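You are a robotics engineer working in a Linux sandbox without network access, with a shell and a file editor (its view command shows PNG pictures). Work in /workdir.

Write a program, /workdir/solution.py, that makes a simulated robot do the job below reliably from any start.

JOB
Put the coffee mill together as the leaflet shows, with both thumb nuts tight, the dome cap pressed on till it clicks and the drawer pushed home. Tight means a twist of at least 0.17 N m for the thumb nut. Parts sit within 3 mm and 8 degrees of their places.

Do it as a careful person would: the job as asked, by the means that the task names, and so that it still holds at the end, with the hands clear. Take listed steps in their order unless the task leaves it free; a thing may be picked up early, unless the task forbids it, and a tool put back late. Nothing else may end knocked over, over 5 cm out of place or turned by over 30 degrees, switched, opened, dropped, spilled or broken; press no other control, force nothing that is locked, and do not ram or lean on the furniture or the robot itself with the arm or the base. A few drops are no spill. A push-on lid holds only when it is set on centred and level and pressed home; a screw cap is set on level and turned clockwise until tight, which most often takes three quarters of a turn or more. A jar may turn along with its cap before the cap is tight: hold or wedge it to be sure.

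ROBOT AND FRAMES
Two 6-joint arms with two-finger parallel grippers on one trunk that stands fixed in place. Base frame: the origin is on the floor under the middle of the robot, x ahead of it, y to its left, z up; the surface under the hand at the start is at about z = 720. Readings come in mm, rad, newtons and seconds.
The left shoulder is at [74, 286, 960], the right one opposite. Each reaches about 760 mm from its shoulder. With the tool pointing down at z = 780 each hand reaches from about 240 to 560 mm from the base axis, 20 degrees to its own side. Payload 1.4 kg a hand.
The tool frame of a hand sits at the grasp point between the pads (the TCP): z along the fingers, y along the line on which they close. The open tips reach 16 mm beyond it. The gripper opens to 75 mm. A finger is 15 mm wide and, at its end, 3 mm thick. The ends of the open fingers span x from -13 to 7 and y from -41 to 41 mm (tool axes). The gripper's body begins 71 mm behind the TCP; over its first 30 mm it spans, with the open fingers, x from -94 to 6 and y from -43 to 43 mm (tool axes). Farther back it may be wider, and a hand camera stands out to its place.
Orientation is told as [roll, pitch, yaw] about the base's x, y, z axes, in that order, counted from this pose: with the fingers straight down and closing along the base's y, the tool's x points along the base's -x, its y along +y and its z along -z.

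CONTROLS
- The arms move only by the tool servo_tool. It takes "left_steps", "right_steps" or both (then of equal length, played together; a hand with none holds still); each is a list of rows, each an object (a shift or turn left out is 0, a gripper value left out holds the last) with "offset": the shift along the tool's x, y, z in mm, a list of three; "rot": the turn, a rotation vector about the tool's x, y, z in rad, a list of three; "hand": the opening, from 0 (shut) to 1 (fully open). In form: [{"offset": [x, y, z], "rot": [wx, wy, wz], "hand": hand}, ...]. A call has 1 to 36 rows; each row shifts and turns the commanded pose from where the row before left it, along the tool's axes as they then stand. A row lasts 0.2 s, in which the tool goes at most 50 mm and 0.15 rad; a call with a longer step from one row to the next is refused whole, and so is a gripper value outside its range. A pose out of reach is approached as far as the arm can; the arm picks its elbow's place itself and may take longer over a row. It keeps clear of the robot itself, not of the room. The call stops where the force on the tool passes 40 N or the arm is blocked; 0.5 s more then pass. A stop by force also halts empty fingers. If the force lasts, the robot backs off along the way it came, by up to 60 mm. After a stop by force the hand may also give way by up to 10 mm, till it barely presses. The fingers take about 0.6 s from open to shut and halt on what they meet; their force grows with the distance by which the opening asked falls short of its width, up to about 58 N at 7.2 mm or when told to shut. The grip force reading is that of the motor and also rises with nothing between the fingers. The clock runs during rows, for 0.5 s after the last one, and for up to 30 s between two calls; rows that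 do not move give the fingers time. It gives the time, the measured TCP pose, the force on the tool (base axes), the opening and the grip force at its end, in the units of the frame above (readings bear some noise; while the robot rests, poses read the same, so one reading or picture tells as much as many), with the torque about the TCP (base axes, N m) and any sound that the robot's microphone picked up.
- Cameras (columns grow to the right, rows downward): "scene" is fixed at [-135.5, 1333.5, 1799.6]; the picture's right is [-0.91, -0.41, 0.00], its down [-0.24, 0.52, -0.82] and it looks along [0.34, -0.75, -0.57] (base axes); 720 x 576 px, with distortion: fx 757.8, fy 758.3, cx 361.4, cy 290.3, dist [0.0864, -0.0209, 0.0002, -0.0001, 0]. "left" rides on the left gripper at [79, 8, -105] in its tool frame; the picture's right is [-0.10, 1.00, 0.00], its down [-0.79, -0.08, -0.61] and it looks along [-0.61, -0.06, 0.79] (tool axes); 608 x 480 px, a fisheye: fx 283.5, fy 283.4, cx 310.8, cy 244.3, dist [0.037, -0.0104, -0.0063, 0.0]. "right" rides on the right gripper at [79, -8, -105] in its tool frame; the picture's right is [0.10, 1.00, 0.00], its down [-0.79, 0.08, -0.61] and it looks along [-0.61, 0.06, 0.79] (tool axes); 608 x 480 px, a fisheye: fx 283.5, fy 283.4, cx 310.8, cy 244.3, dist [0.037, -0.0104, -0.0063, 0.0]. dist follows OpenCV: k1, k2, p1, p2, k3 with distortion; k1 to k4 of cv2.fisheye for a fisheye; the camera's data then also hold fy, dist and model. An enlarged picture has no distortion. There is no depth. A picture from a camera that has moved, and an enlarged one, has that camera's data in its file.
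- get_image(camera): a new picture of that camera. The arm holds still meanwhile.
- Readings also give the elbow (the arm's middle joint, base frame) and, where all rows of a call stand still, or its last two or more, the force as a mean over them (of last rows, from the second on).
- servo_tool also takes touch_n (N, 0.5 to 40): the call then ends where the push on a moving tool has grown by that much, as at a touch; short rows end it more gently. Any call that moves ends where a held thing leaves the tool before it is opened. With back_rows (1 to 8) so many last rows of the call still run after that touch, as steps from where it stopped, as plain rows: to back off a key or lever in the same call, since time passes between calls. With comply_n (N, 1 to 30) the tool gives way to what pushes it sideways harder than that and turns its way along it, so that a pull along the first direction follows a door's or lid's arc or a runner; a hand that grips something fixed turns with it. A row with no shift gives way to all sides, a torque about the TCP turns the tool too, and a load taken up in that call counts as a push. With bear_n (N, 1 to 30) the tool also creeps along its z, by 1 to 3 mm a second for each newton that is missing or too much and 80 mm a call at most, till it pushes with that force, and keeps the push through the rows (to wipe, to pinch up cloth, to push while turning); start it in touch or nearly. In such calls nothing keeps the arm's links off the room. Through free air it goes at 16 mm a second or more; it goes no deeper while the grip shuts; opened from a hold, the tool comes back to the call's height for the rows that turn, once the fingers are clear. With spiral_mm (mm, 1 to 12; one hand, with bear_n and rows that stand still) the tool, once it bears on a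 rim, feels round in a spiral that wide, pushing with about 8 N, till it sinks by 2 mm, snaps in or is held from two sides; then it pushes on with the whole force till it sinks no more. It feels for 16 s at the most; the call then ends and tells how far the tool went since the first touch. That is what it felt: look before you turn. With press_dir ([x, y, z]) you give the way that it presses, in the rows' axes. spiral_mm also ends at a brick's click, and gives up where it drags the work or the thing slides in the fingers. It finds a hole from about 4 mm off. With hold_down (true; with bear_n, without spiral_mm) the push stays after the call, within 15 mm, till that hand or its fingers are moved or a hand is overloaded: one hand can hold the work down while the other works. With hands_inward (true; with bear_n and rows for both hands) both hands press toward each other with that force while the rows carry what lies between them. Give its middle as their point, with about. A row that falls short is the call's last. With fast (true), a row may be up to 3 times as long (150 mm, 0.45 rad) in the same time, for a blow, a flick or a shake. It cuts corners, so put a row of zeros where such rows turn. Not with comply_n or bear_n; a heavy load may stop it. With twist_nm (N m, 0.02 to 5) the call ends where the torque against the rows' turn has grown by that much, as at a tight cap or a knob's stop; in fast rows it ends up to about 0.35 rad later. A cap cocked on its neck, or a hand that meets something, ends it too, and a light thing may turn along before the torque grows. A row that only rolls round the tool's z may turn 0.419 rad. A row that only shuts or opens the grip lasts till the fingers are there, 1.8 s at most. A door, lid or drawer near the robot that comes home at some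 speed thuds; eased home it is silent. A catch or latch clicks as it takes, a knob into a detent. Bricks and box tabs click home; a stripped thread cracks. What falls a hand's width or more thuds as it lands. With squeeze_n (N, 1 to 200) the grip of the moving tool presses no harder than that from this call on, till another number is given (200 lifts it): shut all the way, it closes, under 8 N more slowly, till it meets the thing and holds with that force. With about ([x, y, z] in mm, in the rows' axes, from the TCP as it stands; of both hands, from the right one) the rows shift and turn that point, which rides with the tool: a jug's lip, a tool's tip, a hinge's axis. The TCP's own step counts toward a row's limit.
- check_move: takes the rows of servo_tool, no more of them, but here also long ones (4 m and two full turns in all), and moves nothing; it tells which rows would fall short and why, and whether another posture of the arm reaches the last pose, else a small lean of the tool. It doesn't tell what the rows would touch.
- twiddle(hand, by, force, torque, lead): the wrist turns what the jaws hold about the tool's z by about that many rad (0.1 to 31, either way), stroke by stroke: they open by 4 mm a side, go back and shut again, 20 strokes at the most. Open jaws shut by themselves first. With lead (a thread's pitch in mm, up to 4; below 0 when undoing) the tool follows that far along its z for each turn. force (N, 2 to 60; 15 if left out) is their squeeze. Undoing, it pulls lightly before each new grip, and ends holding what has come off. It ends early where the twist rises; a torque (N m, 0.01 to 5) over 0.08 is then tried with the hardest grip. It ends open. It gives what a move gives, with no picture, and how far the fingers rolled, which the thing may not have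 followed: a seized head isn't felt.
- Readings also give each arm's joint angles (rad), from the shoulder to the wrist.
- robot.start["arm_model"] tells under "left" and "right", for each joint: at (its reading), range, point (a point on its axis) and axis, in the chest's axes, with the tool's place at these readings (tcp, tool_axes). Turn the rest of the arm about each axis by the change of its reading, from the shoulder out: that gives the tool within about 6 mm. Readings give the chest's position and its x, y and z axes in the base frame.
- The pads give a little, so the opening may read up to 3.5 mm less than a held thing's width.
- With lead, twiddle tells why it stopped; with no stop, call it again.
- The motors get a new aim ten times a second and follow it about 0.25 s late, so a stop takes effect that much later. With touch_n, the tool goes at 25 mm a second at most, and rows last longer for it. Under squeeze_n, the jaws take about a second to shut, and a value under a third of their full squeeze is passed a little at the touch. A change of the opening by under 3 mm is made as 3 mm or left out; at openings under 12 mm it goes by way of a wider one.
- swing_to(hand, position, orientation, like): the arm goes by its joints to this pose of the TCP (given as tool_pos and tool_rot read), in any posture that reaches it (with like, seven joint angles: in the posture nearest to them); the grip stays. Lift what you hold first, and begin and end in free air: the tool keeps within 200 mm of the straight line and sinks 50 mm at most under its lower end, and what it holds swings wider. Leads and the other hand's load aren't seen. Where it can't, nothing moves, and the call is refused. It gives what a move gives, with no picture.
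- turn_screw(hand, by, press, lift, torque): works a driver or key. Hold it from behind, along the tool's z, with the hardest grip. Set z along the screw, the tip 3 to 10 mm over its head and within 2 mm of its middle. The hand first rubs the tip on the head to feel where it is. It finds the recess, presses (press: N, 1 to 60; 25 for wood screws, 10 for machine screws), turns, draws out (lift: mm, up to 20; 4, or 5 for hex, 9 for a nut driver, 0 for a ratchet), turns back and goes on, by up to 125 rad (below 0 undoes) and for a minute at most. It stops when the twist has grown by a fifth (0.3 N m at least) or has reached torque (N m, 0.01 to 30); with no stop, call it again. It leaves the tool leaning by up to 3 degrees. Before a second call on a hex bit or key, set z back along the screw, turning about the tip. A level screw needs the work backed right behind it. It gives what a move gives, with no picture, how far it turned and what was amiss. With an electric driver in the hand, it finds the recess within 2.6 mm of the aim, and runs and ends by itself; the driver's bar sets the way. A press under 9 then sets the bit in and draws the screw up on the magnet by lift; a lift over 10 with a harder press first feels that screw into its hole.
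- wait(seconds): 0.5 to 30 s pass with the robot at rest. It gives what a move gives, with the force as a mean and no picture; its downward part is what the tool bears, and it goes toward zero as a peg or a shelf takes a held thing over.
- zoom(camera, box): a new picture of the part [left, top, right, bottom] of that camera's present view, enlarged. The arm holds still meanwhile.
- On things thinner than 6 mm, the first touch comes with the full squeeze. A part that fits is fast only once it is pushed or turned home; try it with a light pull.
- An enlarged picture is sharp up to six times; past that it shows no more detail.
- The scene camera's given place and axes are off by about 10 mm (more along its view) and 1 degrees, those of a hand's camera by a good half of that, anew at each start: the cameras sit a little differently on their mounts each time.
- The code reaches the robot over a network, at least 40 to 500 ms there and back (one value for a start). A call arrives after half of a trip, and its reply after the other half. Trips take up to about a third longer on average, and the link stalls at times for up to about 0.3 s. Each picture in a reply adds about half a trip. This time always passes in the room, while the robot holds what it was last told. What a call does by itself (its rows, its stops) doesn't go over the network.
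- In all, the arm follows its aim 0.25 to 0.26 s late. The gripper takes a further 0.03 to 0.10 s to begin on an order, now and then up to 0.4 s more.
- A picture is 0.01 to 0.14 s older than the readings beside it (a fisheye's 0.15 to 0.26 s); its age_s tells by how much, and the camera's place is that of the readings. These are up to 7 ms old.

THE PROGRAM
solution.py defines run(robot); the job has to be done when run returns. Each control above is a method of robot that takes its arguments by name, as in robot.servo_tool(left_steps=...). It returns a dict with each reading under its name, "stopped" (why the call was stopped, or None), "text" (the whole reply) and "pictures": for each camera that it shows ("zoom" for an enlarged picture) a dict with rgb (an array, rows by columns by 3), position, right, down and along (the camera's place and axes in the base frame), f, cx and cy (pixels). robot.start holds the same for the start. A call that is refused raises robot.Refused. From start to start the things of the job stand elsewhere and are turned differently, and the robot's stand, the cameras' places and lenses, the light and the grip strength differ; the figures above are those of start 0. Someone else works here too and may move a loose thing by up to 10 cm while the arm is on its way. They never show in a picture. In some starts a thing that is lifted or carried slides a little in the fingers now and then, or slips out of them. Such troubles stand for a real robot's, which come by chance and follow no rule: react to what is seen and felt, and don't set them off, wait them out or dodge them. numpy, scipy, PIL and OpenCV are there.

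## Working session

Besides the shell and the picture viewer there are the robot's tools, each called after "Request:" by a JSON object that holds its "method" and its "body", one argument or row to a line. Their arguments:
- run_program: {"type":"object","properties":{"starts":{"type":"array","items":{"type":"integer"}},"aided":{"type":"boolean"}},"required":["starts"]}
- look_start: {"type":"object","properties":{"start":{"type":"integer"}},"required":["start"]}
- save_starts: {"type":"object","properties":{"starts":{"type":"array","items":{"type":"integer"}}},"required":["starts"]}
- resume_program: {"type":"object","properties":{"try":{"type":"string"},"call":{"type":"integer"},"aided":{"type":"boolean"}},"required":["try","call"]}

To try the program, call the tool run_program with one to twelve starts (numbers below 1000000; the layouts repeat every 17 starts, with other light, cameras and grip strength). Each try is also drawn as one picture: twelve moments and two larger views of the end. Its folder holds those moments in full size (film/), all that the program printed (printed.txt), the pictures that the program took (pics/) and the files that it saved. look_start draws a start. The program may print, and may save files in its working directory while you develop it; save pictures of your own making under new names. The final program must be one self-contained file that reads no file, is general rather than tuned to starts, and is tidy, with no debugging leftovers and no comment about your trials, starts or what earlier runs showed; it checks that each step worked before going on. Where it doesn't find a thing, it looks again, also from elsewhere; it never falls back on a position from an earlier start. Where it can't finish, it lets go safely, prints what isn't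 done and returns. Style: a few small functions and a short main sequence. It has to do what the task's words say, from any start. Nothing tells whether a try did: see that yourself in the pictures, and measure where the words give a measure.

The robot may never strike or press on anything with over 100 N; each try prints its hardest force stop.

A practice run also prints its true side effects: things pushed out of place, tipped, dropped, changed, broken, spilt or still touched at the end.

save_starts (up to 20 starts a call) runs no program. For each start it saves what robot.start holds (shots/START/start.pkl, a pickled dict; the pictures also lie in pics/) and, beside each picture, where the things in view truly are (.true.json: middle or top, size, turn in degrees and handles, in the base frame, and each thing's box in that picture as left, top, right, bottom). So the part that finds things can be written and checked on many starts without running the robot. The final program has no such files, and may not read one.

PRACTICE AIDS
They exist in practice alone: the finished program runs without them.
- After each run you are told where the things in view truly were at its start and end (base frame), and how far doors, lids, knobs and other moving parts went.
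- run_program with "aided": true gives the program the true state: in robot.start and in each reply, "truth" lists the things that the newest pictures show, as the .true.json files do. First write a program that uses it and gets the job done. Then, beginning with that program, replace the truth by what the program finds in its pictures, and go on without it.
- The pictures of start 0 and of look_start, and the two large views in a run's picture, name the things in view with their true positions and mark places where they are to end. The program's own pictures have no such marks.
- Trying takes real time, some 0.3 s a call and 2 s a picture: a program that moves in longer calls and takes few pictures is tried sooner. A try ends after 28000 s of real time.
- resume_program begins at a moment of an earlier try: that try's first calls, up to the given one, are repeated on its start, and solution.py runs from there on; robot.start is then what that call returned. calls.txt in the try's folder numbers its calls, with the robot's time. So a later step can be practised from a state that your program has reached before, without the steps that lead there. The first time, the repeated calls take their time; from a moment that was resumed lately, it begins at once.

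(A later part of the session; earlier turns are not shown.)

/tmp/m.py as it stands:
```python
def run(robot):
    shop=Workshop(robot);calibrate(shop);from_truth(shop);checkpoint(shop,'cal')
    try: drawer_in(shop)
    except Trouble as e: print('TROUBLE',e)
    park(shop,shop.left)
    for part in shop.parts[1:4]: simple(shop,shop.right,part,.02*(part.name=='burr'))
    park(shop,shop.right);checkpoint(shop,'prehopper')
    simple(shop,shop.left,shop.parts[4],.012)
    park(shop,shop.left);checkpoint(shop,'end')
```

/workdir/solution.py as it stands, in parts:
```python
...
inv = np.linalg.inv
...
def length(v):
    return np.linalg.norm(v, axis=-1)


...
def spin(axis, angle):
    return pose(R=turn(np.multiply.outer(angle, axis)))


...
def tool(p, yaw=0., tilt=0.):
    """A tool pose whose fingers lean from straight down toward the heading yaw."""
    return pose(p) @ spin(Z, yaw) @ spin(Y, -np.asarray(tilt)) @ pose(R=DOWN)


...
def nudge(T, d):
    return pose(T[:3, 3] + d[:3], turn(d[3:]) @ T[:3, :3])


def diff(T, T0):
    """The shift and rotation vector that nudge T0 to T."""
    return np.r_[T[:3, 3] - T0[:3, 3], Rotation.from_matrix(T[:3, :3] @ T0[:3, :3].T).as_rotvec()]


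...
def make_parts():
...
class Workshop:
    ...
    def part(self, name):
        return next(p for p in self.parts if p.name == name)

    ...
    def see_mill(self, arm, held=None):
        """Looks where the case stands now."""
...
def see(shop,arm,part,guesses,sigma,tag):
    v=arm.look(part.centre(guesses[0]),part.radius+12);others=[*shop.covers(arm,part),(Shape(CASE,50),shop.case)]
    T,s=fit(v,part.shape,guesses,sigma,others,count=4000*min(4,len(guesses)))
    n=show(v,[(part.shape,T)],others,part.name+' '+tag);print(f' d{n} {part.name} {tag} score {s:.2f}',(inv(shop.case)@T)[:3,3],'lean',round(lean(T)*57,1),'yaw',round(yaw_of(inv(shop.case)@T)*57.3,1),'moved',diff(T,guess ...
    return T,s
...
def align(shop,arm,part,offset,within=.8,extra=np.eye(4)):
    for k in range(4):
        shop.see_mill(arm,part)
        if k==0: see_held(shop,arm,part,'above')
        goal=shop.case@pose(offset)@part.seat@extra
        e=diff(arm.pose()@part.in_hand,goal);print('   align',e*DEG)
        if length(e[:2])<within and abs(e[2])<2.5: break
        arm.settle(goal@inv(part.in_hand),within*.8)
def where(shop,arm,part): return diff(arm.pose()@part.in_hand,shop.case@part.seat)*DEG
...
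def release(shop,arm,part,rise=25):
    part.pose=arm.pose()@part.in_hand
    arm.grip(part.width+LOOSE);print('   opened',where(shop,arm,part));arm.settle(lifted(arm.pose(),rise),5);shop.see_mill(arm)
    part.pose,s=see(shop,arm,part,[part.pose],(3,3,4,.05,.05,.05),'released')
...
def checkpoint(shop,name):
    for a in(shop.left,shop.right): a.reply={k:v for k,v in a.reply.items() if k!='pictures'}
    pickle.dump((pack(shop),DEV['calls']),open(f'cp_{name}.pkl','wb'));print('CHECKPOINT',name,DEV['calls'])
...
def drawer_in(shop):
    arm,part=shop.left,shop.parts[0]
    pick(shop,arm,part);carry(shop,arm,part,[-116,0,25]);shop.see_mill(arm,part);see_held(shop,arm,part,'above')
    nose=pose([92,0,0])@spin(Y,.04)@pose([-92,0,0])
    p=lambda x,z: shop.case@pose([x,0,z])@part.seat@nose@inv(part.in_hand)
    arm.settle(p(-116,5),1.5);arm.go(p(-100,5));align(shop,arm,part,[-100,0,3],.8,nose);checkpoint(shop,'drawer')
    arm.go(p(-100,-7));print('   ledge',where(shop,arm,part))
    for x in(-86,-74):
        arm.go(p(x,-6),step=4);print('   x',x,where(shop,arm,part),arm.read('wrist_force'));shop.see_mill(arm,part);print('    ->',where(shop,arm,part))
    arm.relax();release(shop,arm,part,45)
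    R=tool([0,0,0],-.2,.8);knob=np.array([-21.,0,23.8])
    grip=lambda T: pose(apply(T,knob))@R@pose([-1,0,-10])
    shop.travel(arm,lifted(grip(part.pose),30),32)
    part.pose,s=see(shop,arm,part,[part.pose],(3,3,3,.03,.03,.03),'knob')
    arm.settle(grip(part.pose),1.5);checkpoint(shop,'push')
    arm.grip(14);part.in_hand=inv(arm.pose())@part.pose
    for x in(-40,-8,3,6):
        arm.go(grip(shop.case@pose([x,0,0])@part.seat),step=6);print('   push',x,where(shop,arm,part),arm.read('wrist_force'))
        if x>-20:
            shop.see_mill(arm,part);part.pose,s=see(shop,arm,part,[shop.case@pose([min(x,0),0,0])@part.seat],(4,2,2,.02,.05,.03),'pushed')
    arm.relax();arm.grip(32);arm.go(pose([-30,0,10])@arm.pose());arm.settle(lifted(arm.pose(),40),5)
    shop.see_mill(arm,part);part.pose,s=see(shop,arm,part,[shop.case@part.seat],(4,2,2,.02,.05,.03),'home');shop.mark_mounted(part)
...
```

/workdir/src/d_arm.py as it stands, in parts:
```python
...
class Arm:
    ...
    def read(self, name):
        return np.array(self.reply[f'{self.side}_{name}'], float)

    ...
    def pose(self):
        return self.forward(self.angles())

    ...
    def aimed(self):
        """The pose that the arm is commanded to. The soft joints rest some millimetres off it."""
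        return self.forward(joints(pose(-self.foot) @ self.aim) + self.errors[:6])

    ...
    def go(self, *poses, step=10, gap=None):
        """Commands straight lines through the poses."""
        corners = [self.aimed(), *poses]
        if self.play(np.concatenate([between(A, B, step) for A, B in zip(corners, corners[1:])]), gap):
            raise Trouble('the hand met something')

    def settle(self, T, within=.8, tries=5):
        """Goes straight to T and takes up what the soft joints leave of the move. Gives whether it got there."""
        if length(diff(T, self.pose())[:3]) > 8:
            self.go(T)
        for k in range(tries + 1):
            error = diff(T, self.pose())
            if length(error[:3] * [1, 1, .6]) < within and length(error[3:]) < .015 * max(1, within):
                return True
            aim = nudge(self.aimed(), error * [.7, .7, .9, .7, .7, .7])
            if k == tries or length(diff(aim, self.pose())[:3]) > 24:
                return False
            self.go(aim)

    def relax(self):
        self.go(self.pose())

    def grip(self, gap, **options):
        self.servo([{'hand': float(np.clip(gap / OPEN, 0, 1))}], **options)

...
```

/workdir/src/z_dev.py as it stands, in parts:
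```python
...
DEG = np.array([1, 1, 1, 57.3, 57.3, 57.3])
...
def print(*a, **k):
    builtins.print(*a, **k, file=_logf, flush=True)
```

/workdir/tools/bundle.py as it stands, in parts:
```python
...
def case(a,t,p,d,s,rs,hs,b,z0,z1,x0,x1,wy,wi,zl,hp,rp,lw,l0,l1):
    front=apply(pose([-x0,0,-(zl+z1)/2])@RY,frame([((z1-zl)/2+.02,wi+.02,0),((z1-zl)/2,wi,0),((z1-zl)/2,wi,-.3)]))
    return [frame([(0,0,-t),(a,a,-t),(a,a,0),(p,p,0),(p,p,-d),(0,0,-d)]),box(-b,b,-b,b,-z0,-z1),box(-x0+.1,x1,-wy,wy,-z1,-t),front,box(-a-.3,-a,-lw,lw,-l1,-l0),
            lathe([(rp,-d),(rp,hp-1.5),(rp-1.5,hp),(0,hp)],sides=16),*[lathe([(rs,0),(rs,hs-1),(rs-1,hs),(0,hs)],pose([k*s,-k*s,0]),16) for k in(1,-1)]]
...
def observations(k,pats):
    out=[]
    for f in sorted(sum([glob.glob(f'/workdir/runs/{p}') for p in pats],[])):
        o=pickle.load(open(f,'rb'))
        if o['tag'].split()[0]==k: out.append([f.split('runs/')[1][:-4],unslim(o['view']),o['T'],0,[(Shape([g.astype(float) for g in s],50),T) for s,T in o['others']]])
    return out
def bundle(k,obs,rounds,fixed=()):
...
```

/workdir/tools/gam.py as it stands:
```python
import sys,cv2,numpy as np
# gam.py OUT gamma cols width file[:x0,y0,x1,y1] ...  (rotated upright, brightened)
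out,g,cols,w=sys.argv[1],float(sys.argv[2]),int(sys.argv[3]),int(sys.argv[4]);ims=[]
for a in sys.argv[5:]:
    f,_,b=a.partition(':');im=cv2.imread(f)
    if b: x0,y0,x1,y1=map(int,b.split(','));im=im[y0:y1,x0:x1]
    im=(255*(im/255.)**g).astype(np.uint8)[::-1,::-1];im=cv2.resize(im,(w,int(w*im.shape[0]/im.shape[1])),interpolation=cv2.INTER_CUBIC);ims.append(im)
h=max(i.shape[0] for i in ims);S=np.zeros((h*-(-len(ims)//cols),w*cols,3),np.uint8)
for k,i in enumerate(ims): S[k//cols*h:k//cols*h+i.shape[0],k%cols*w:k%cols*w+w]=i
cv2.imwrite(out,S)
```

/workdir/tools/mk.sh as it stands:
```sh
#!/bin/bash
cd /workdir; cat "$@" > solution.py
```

```bash
cd /workdir; for s in 12 5; do tail -n +5 runs/014_start$s/log.txt | cut -c1-250 | head -42; echo; done; python3 tools/gam.py v/a.png .5 4 480 runs/014_start12/d00[789]*.jpg runs/014_start12/d01[0-4]*.jpg
```

```text
CHECKPOINT cal 31
 d1 drawer first score 0.81 [-151.9   385.4   -79.18] lean 8.8 yaw 7.4 moved [ -1.19  -2.03  -1.11 -17.8   -0.77   0.4 ]
plan drawer 179 cost 0.04688020299580584 0.0 0.7771846549569601 G [ 18.24 -40.4   33.26] tilt 24.0 w 3.6 yaw 11.0 0.0 t 0.0
 d2 drawer hover score 0.82 [-152.3   383.28  -78.52] lean 8.6 yaw 7.4 moved [-0.41 -2.12  0.66  0.19 -0.32 -0.03]
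 d3 drawer at score 0.75 [-152.81  382.91  -77.86] lean 8.4 yaw 7.7 moved [-0.51 -0.37  0.65  0.22  0.13  0.25]
   off [ 0.62  0.72 -0.86 -0.35 -0.12 -0.37]
   gap 3.2 53.3
 d4 held drawer lifted score 0.78 moved [-0.28  0.31 -0.13  0.91 -0.08  0.36] world [-157.96  382.04  -51.9 ] 8.8
 d5 mill score 0.82 [ 3.83  1.77  1.48  0.07 -0.29  0.87]
 d6 held drawer above score 0.80 moved [ 0.    0.08 -0.27 -0.06 -0.18 -0.01] world [-168.61   -0.58  -39.04] 0.4
 d7 mill score 0.77 [ 0.98  1.42  2.53 -0.25 -0.25 -0.1 ]
 d8 held drawer above score 0.75 moved [-0.07  0.03  0.08 -0.04 -0.08  0.08] world [-149.48   -0.5   -57.34] 1.9
   align [ 1.61 -1.9   0.92  0.34 -0.15  1.08]
 d9 mill score 0.79 [-0.31 -0.31  3.04 -0.35 -0.39 -0.61]
   align [ 0.61  0.19 -0.87  0.2  -0.09  0.31]
CHECKPOINT drawer 59
   ledge [-97.24   0.49   3.92   0.08   1.63   0.37]
   x -86 [-90.16   0.26   4.67   0.32   2.33   0.04] [-3.1  2.5  1.7]
 d10 mill score 0.79 [ 1.15  1.44  2.35 -0.37 -0.32 -0.23]
    -> [-91.54  -1.12   5.3    0.33   2.27  -0.34]
   x -74 [-78.22  -1.15   4.85   0.2    2.3   -0.11] [-3.4  2.5  1.9]
 d11 mill score 0.81 [ 0.04  1.38  2.01 -0.25 -0.34 -0.29]
    -> [-77.12  -1.3    5.21   0.08   2.31  -0.03]
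   opened [-77.38  -1.49   6.2    0.08   2.31  -0.09]
 d12 mill score 0.86 [-0.06 -0.72  2.87 -0.34 -0.55 -0.14]
 d13 drawer released score 0.78 [-129.98   -0.62  -65.03] lean 3.1 yaw 0.7 moved [-0.47 -1.09 -4.98  2.53 -4.07  0.88]
 d14 drawer knob score 0.76 [-130.9    -0.5   -63.69] lean 2.8 yaw 1.0 moved [-0.94  0.13  1.33  0.04  0.61  0.28]
CHECKPOINT push 73
   push -40 [-77.31 -11.05  -0.88   4.03   3.66  -3.51] [-17.2   4.8  16.1]
   push -8 [-60.44 -18.82  -1.48   3.25   6.18  -5.12] [-17.6   4.6  17.6]
 d15 mill score 0.75 [21.1  -1.82  5.78  2.39 -0.2   2.74]
 d16 drawer pushed score 0.46 [-57.95   6.06 -66.73] lean 5.0 yaw 1.0 moved [ 2.16  6.17  0.34 -0.05  4.56  1.21]
   push 3 [-81.05 -18.35  -6.43   1.98  12.04  -9.97] [-22.8   4.5  21.7]
 d17 mill score 0.77 [24.05 -2.35  6.03  2.81 -0.75  2.93]
 d18 drawer pushed score 0.32 [-45.93  -3.49 -64.31] lean 3.7 yaw 1.5 moved [ 6.61 -3.27  2.41  0.35  2.61  1.62]
   push 6 [-83.73 -18.77  -6.36   1.47  13.51 -10.53] [-22.7   5.2  22.6]
 d19 mill score 0.79 [25.34 -2.56  6.04  2.82 -0.73  3.1 ]
 d20 drawer pushed score 0.44 [-51.76   6.51 -63.11] lean 3.4 yaw -1.4 moved [ 0.24  6.34  4.01 -0.15  2.85 -1.26]
 d21 mill score 0.87 [23.07 -5.83  2.85 -0.43 -0.31  3.09]
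 d22 drawer home score 0.53 [-47.62  -4.7  -61.52] lean 4.9 yaw 1.5 moved [ 4.99 -4.4   5.34 -0.27 -4.6   1.46]
plan bush 273 cost 2.2294141091610187 2.048594899825647 3.8067268151348763 G [ 4.15  2.4  18.61] tilt 30.0 w 16 yaw 78.0 45.0 t 0.2
 d23 bush hover score 0.42 [-137.43   40.44  -76.13] lean 1.3 yaw -135.4 moved [-14.92   4.59  -1.29   0.96   0.91  -0.3 ]

CHECKPOINT cal 31
plan drawer 109 cost 0.028465916772580466 0.0 0.7587703687337347 G [18.24 40.4  33.26] tilt 24.0 w 3.6 yaw 48.0 0.0 t 0.0
 d1 drawer hover score 0.81 [-95.68 331.43 -75.78] lean 1.1 yaw 47.9 moved [-1.63  6.92 -3.08  1.05 -0.1  -0.08]
 d2 drawer at score 0.75 [-96.37 331.25 -75.35] lean 1.1 yaw 47.6 moved [-0.69 -0.18  0.43 -0.03 -0.21 -0.29]
   off [ 1.09  0.55  0.2  -0.21  0.06  0.25]
   gap 3.2 51.0
 d3 held drawer lifted score 0.74 moved [ 0.8  -0.49 -0.86  0.19  0.23 -0.06] world [-99.06 331.51 -47.13] 1.3
 d4 mill score 0.93 [ 0.26  0.07  1.29 -0.1  -0.45 -0.14]
 d5 held drawer above score 0.79 moved [-0.01 -0.1  -0.13  0.26  0.24  0.07] world [-169.98    2.62  -40.9 ] 0.5
 d6 mill score 0.82 [ 0.35  1.95  1.86 -0.02 -0.78  0.66]
 d7 held drawer above score 0.77 moved [ 0.08  0.04 -0.09 -0.18  0.01 -0.13] world [-153.99    2.8   -58.94] 1.9
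   align [-2.86  2.62  1.4   0.43  0.41 -0.54]
 d8 mill score 0.83 [ 0.33  1.79  2.22  0.03 -0.97  0.81]
   align [-0.    0.32  1.01 -0.01  0.31 -0.15]
CHECKPOINT drawer 58
   ledge [-100.67   -1.82    1.53   -0.06    2.2    -0.03]
   x -86 [-92.97  -0.93   2.11   0.27   2.72  -0.72] [-4.5  3.   1.3]
 d9 mill score 0.78 [ 0.88  2.72  1.29 -0.04 -0.82  0.78]
    -> [-93.34  -1.81   2.9    0.34   2.57  -0.68]
   x -74 [-91.95   1.2    5.33   1.22   4.56  -1.96] [-6.5  3.5  3.5]
 d10 mill score 0.80 [ 1.68  2.78  1.52  0.17 -1.02  0.96]
    -> [-92.99   1.05   5.28   1.     4.77  -2.14]
   opened [-93.69   1.48   6.2    0.92   4.89  -2.35]
 d11 mill score 0.84 [ 0.89  1.31  0.85 -0.12 -0.44  0.16]
 d12 drawer released score 0.45 [-153.67    3.82  -67.98] lean 3.0 yaw 0.6 moved [-7.05  3.27 -8.6  -3.84 -4.85  2.45]
 d13 drawer knob score 0.77 [-153.03   -3.12  -70.63] lean 6.6 yaw 5.4 moved [ 0.68 -6.95 -2.63  2.38 -5.56  4.91]
CHECKPOINT push 72
   push -40 [-81.35  -5.83  -8.7    1.32   0.55   1.29] [-13.5   3.8  12.5]
   #75 servo_tool {} F[ 0.7 -1.3 -0.5] M[ 0.04  0.09 -0.02] gap 13.0 :: stopped in row 6 (left hand): the held thing left the tool; the commanded pose is now the measured one
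TROUBLE the hand met something
plan bush 87 cost 2.8391412146889703 1.9743739874429505 4.710823763665441 G [-4.02  4.02 18.26] tilt 36.0 w 16 yaw 39.0 60.0 t 0.2
 d14 bush hover score 0.92 [-199.24  -28.6   -82.82] lean 0.4 yaw 83.4 moved [-1.64  0.97  1.57  0.41 -0.11 -0.4 ]
 d15 bush at score 0.91 [-200.24  -28.54  -82.29] lean 0.5 yaw 83.9 moved [-1.    0.06  0.53  0.09 -0.    0.05]
   off [-0.32 -0.73 -1.05 -0.28  0.37  0.08]
   gap 14.4 50.4
 d16 held bush lifted score 0.94 moved [-0.15 -0.25  0.14 -0.   -0.08  0.05] world [-197.27  -28.93  -59.85] 0.3
 d17 mill score 0.49 [ 6.8  -7.72  1.44  0.5  -0.72  5.4 ]
```

View /workdir/v/a.png

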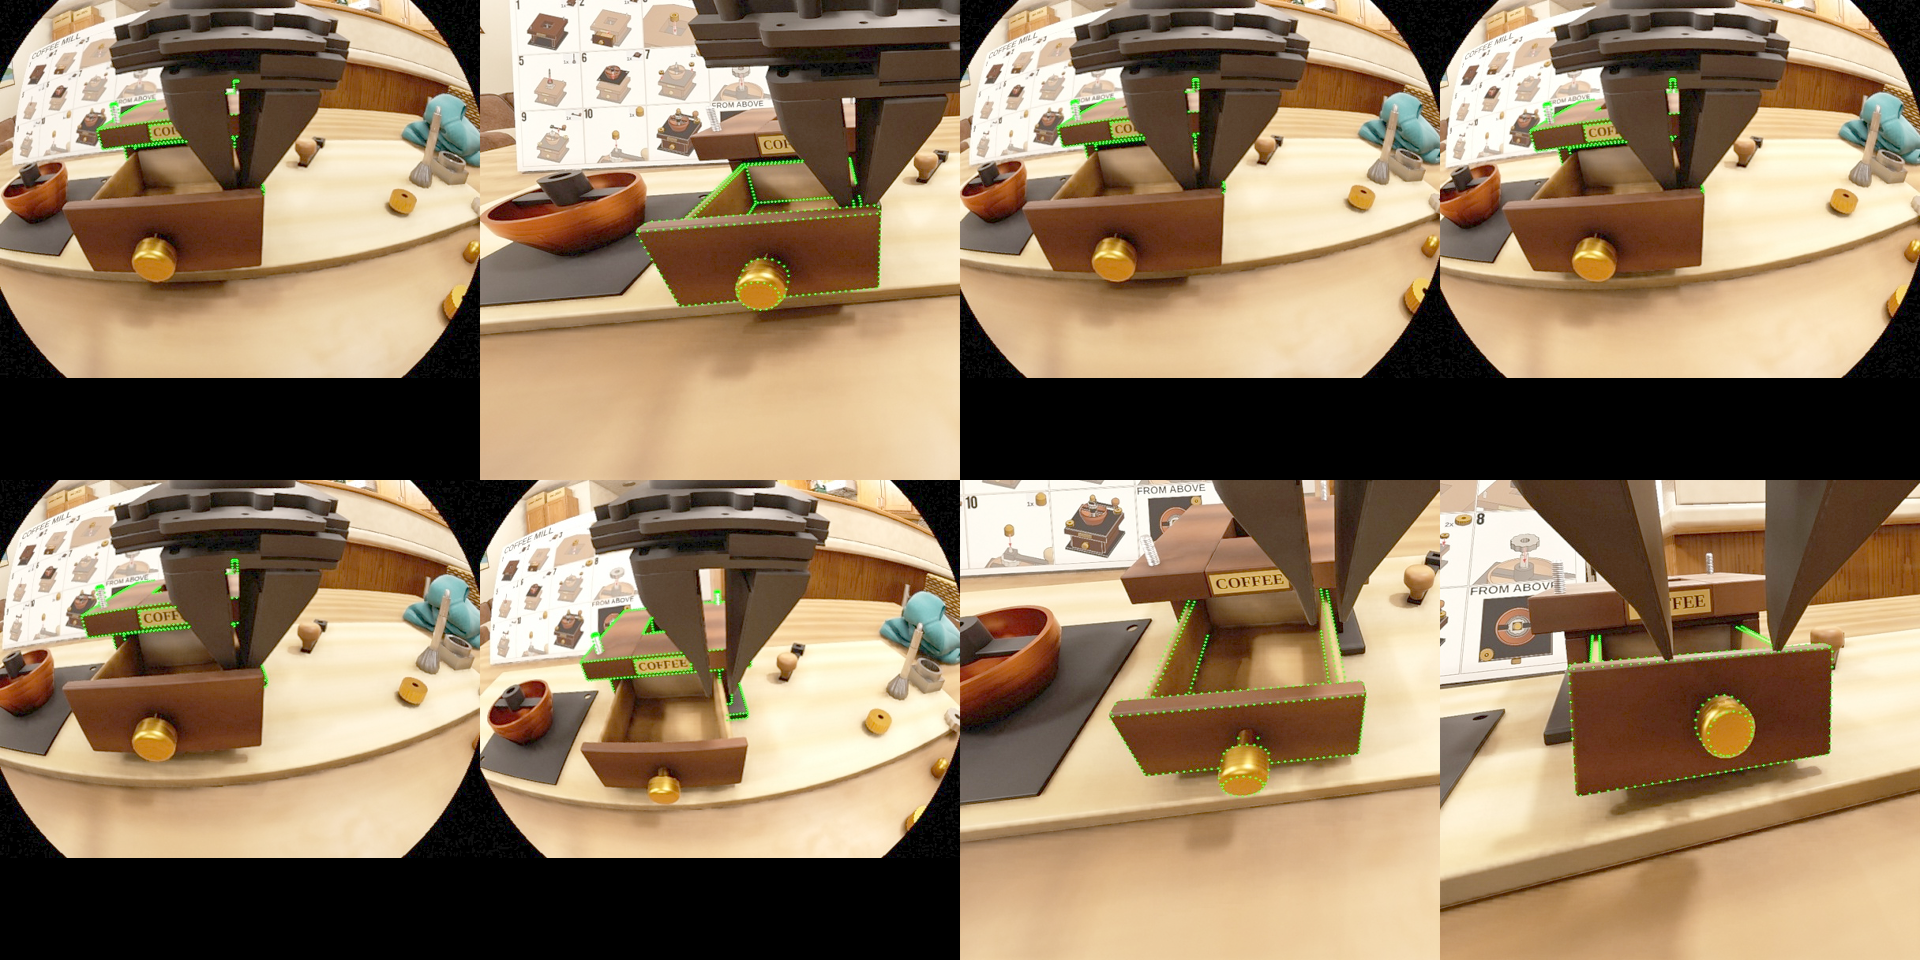

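```bash
cd /workdir
python3 - <<'EOF'
p='/workdir/src/d_arm.py';s=open(p).read()
s=s.replace("        if length(diff(T, self.pose())[:3]) > 8:\n","        if length(diff(T, self.pose())[:3]) > 15:\n")
s=s.replace("aim = nudge(self.aimed(), error * [.7, .7, .9, .7, .7, .7])","aim = nudge(self.aimed(), error * (1 if length(error[:3]) > 4 else .7))")
open(p,'w').write(s)
p='/workdir/old/x6.py';s=open(p).read()
a=s.index("    nose=pose(");b=s.index("    R=tool([0,0,0],-.2,.8)")
s=s[:a]+'''    def extra(yaw,pitch): return pose([92,0,0])@spin(Z,yaw)@spin(Y,pitch)@pose([-92,0,0])
    p=lambda x,y,z,yaw: shop.case@pose([x,y,z])@part.seat@extra(yaw,.04)@inv(part.in_hand)
    rear=lambda:diff(inv(shop.case)@arm.pose()@part.in_hand@pose(92*X),part.seat@pose(92*X))*DEG
    w=.11
    arm.settle(p(-120,3,5,w),1.5);arm.go(p(-104,3,4,w));align(shop,arm,part,[-104,3,3],1.2,extra(w,.04));checkpoint(shop,'drawer')
    for x,y,yaw in((-104,3,w),(-96,3,w),(-90,3,w),(-90,-3,w),(-82,-2,w*.5),(-74,-1,0),(-66,0,0),(-62,0,0)):
        T=p(x,y,0,yaw);ok=0
        for k in range(3):
            e=diff(T,arm.pose());aim=nudge(arm.aimed(),e*[1,1,0,1,1,1]*(.7 if k else 1));aim[2,3]=T[2,3]-6
            if k and length(e[:2])<1.5:break
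            arm.go(aim,step=5)
        print('   x',x,y,k,rear(),arm.read('wrist_force'))
    shop.see_mill(arm,part);print('    ->',rear())
    arm.relax();release(shop,arm,part,45)
'''+s[b:]
a=s.index("    for x in(-40,-8,3,6):");b=s.index("    arm.relax();arm.grip(32)")
s=s[:a]+'''    for x in(*np.arange(where(shop,arm,part)[0]+6,-6,10),-2,2,4):
        ok=arm.settle(grip(shop.case@pose([x,0,0])@part.seat),1.6,3);print('   push',round(x),ok,where(shop,arm,part),arm.read('wrist_force'))
        if x>-3:
            shop.see_mill(arm,part);part.pose,s=see(shop,arm,part,[shop.case@pose([min(x,0),0,0])@part.seat],(4,2,2,.02,.05,.03),'pushed')
'''+s[b:]
open(p,'w').write(s)
EOF
tools/mk.sh src/[a-g]_*.py src/z_dev.py old/x6.py /tmp/m.py; cd /tmp; python3 -c "
exec(open('/workdir/solution.py').read());make_parts()"
```

```text
(no output)
```

Request:
{"method": "run_program", "body": {
  "starts": [5,7],
  "aided": true
}}

```text
start 5: the program crashed; ended at 351 s after 257 calls; force stops 0; side effects: cm hopper is still touched; picture: runs/015_start5/film.png
truly, at the start (base frame, mm): brass bush middle [389.0, -94.0, 725.0], turned -6.0 degrees; ring burr middle [646.0, -291.0, 746.0], turned -40.0 degrees; burr spindle middle [575.0, -205.0, 777.0], turned -174.0 degrees; bean hopper middle [515.0, 98.0, 758.0], turned -90.0 degrees; notched collar middle [484.0, -349.0, 736.0], turned -157.0 degrees; mill crank middle [468.0, -266.0, 747.0], turned -90.0 degrees; grounds drawer middle [513.0, 284.0, 754.0], turned -42.0 degrees; thumb nut middle [514.0, -168.0, 739.0], turned -40.0 degrees; thumb nut middle [405.0, -257.0, 727.0], turned -135.0 degrees; dome cap middle [404.0, -325.0, 728.0], turned -156.0 degrees; coffee mill case middle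 [585.0, -65.0, 777.0], turned -90.0 degrees; mill board middle [550.0, -65.0, 726.0], turned -90.0 degrees
truly, at the end (base frame, mm): ring burr middle [588.0, -67.0, 802.0], turned 1.0 degrees; burr spindle middle [602.0, -75.0, 843.0], turned -96.0 degrees; bean hopper middle [592.0, -72.0, 857.0], turned -99.0 degrees; notched collar middle [485.0, -349.0, 736.0], turned -157.0 degrees; mill crank middle [469.0, -266.0, 747.0], turned -90.0 degrees; grounds drawer middle [510.0, -67.0, 761.0], turned -91.0 degrees; thumb nut middle [515.0, -168.0, 739.0], turned -40.0 degrees; thumb nut middle [405.0, -257.0, 727.0], turned -135.0 degrees; dome cap middle [404.0, -325.0, 728.0], turned -156.0 degrees; coffee mill case middle [588.0, -66.0, 777.0], turned -90.0 degrees; mill board middle [551.0, -65.0, 726.0], turned -90.0 degrees; coffee mill leaflet middle [815.0, 146.0, 853.0], turned -80.0 degrees; teal gym shorts middle [659.0, -574.0, 754.0], its own corners (two of the hem, then the upper outer ends) [[613.0, -564.0, 721.0], [622.0, -693.0, 721.0], [726.0, -693.0, 725.0], [752.0, -544.0, 722.0]], the middle of its top edge [679.0, -650.0, 721.0], 18% lying open
Traceback (most recent call last):
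  File "solution.py", line 962, in run
    simple(shop,shop.left,shop.parts[4],.012)
    ~~~~~~^^^^^^^^^^^^^^^^^^^^^^^^^^^^^^^^^^^
  File "solution.py", line 946, in simple
    pick(shop,arm,part);carry(shop,arm,part,(part.halts[0]+8)*Z);insert(shop,arm,part,twist)
                                                                 ~~~~~~^^^^^^^^^^^^^^^^^^^^^
  File "solution.py", line 950, in insert
    align(shop,arm,part,h*Z,3 if h>80 else .8)
    ~~~~~^^^^^^^^^^^^^^^^^^^^^^^^^^^^^^^^^^^^^
  File "solution.py", line 874, in align
    shop.see_mill(arm,part)
    ~~~~~~~~~~~~~^^^^^^^^^^
  File "solution.py", line 771, in see_mill
    raise Trouble('the case is not where it was')
<run_path>.Trouble: the case is not where it was

start 7: the program crashed; ended at 299 s after 236 calls; force stops 1, the hardest at 40 N; side effects: cm hopper is still touched; picture: runs/015_start7/film.png
truly, at the start (base frame, mm): brass bush middle [320.0, 27.0, 725.0], turned 24.0 degrees; ring burr middle [563.0, -377.0, 744.0], turned -57.0 degrees; burr spindle middle [484.0, -203.0, 777.0], turned 127.0 degrees; bean hopper middle [465.0, 148.0, 758.0], turned -90.0 degrees; notched collar middle [427.0, -428.0, 724.0], turned 172.0 degrees; mill crank middle [402.0, -218.0, 747.0], turned -141.0 degrees; grounds drawer middle [483.0, 325.0, 754.0], turned -54.0 degrees; thumb nut middle [483.0, -131.0, 739.0], turned -105.0 degrees; thumb nut middle [550.0, -186.0, 739.0], turned 99.0 degrees; dome cap middle [567.0, -265.0, 740.0], turned -122.0 degrees; coffee mill case middle [535.0, -15.0, 777.0], turned -90.0 degrees; mill board middle [500.0, -15.0, 726.0], turned -90.0 degrees
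truly, at the end (base frame, mm): ring burr middle [537.0, -16.0, 802.0], turned -1.0 degrees; burr spindle middle [524.0, -23.0, 845.0], turned 177.0 degrees; bean hopper middle [529.0, -16.0, 882.0], turned -90.0 degrees; notched collar middle [427.0, -428.0, 724.0], turned 172.0 degrees; mill crank middle [402.0, -218.0, 747.0], turned -141.0 degrees; grounds drawer middle [453.0, -18.0, 761.0], turned -89.0 degrees; thumb nut middle [483.0, -131.0, 739.0], turned -105.0 degrees; thumb nut middle [550.0, -186.0, 739.0], turned 99.0 degrees; dome cap middle [567.0, -265.0, 740.0], turned -122.0 degrees; coffee mill case middle [537.0, -15.0, 777.0], turned -90.0 degrees; mill board middle [500.0, -15.0, 726.0], turned -90.0 degrees; coffee mill leaflet middle [736.0, 248.0, 853.0], turned -90.0 degrees; teal gym shorts middle [608.0, -524.0, 752.0], its own corners (two of the hem, then the upper outer ends) [[563.0, -514.0, 721.0], [572.0, -644.0, 721.0], [677.0, -642.0, 726.0], [702.0, -494.0, 722.0]], the middle of its top edge [629.0, -600.0, 721.0], 18% lying open
Traceback (most recent call last):
  File "solution.py", line 962, in run
    simple(shop,shop.left,shop.parts[4],.012)
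    ~~~~~~^^^^^^^^^^^^^^^^^^^^^^^^^^^^^^^^^^^
  File "solution.py", line 946, in simple
    pick(shop,arm,part);carry(shop,arm,part,(part.halts[0]+8)*Z);insert(shop,arm,part,twist)
                                                                 ~~~~~~^^^^^^^^^^^^^^^^^^^^^
  File "solution.py", line 950, in insert
    align(shop,arm,part,h*Z,3 if h>80 else .8)
    ~~~~~^^^^^^^^^^^^^^^^^^^^^^^^^^^^^^^^^^^^^
  File "solution.py", line 874, in align
    shop.see_mill(arm,part)
    ~~~~~~~~~~~~~^^^^^^^^^^
  File "solution.py", line 771, in see_mill
    raise Trouble('the case is not where it was')
<run_path>.Trouble: the case is not where it was
```

```bash
cd /workdir; ls; ls runs; wc -l src/*.py old/x6.py /tmp/m.py
```

```text
old
pics
runs
shots
solution.py
src
start0
tools
v
002_start0
003_start1
004_start2
005_start0
005_start14
005_start3
005_start8
006_start2
006_start5
006_start9
007_start5
007_start7
008_start5
009_start5
009_start7
010_start1
010_start6
011_start12
011_start5
012_start5
013_start12
013_start7
014_start12
014_start5
015_start5
015_start7
  110 src/a_geo.py
   97 src/b_shapes.py
   55 src/base.py
  151 src/c_vision.py
  171 src/d_arm.py
  119 src/e_plan.py
   80 src/f_parts.py
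   51 src/g_work.py
  140 src/v0.py
   35 src/z_dev.py
  140 old/x6.py
    9 /tmp/m.py
 1158 total
```

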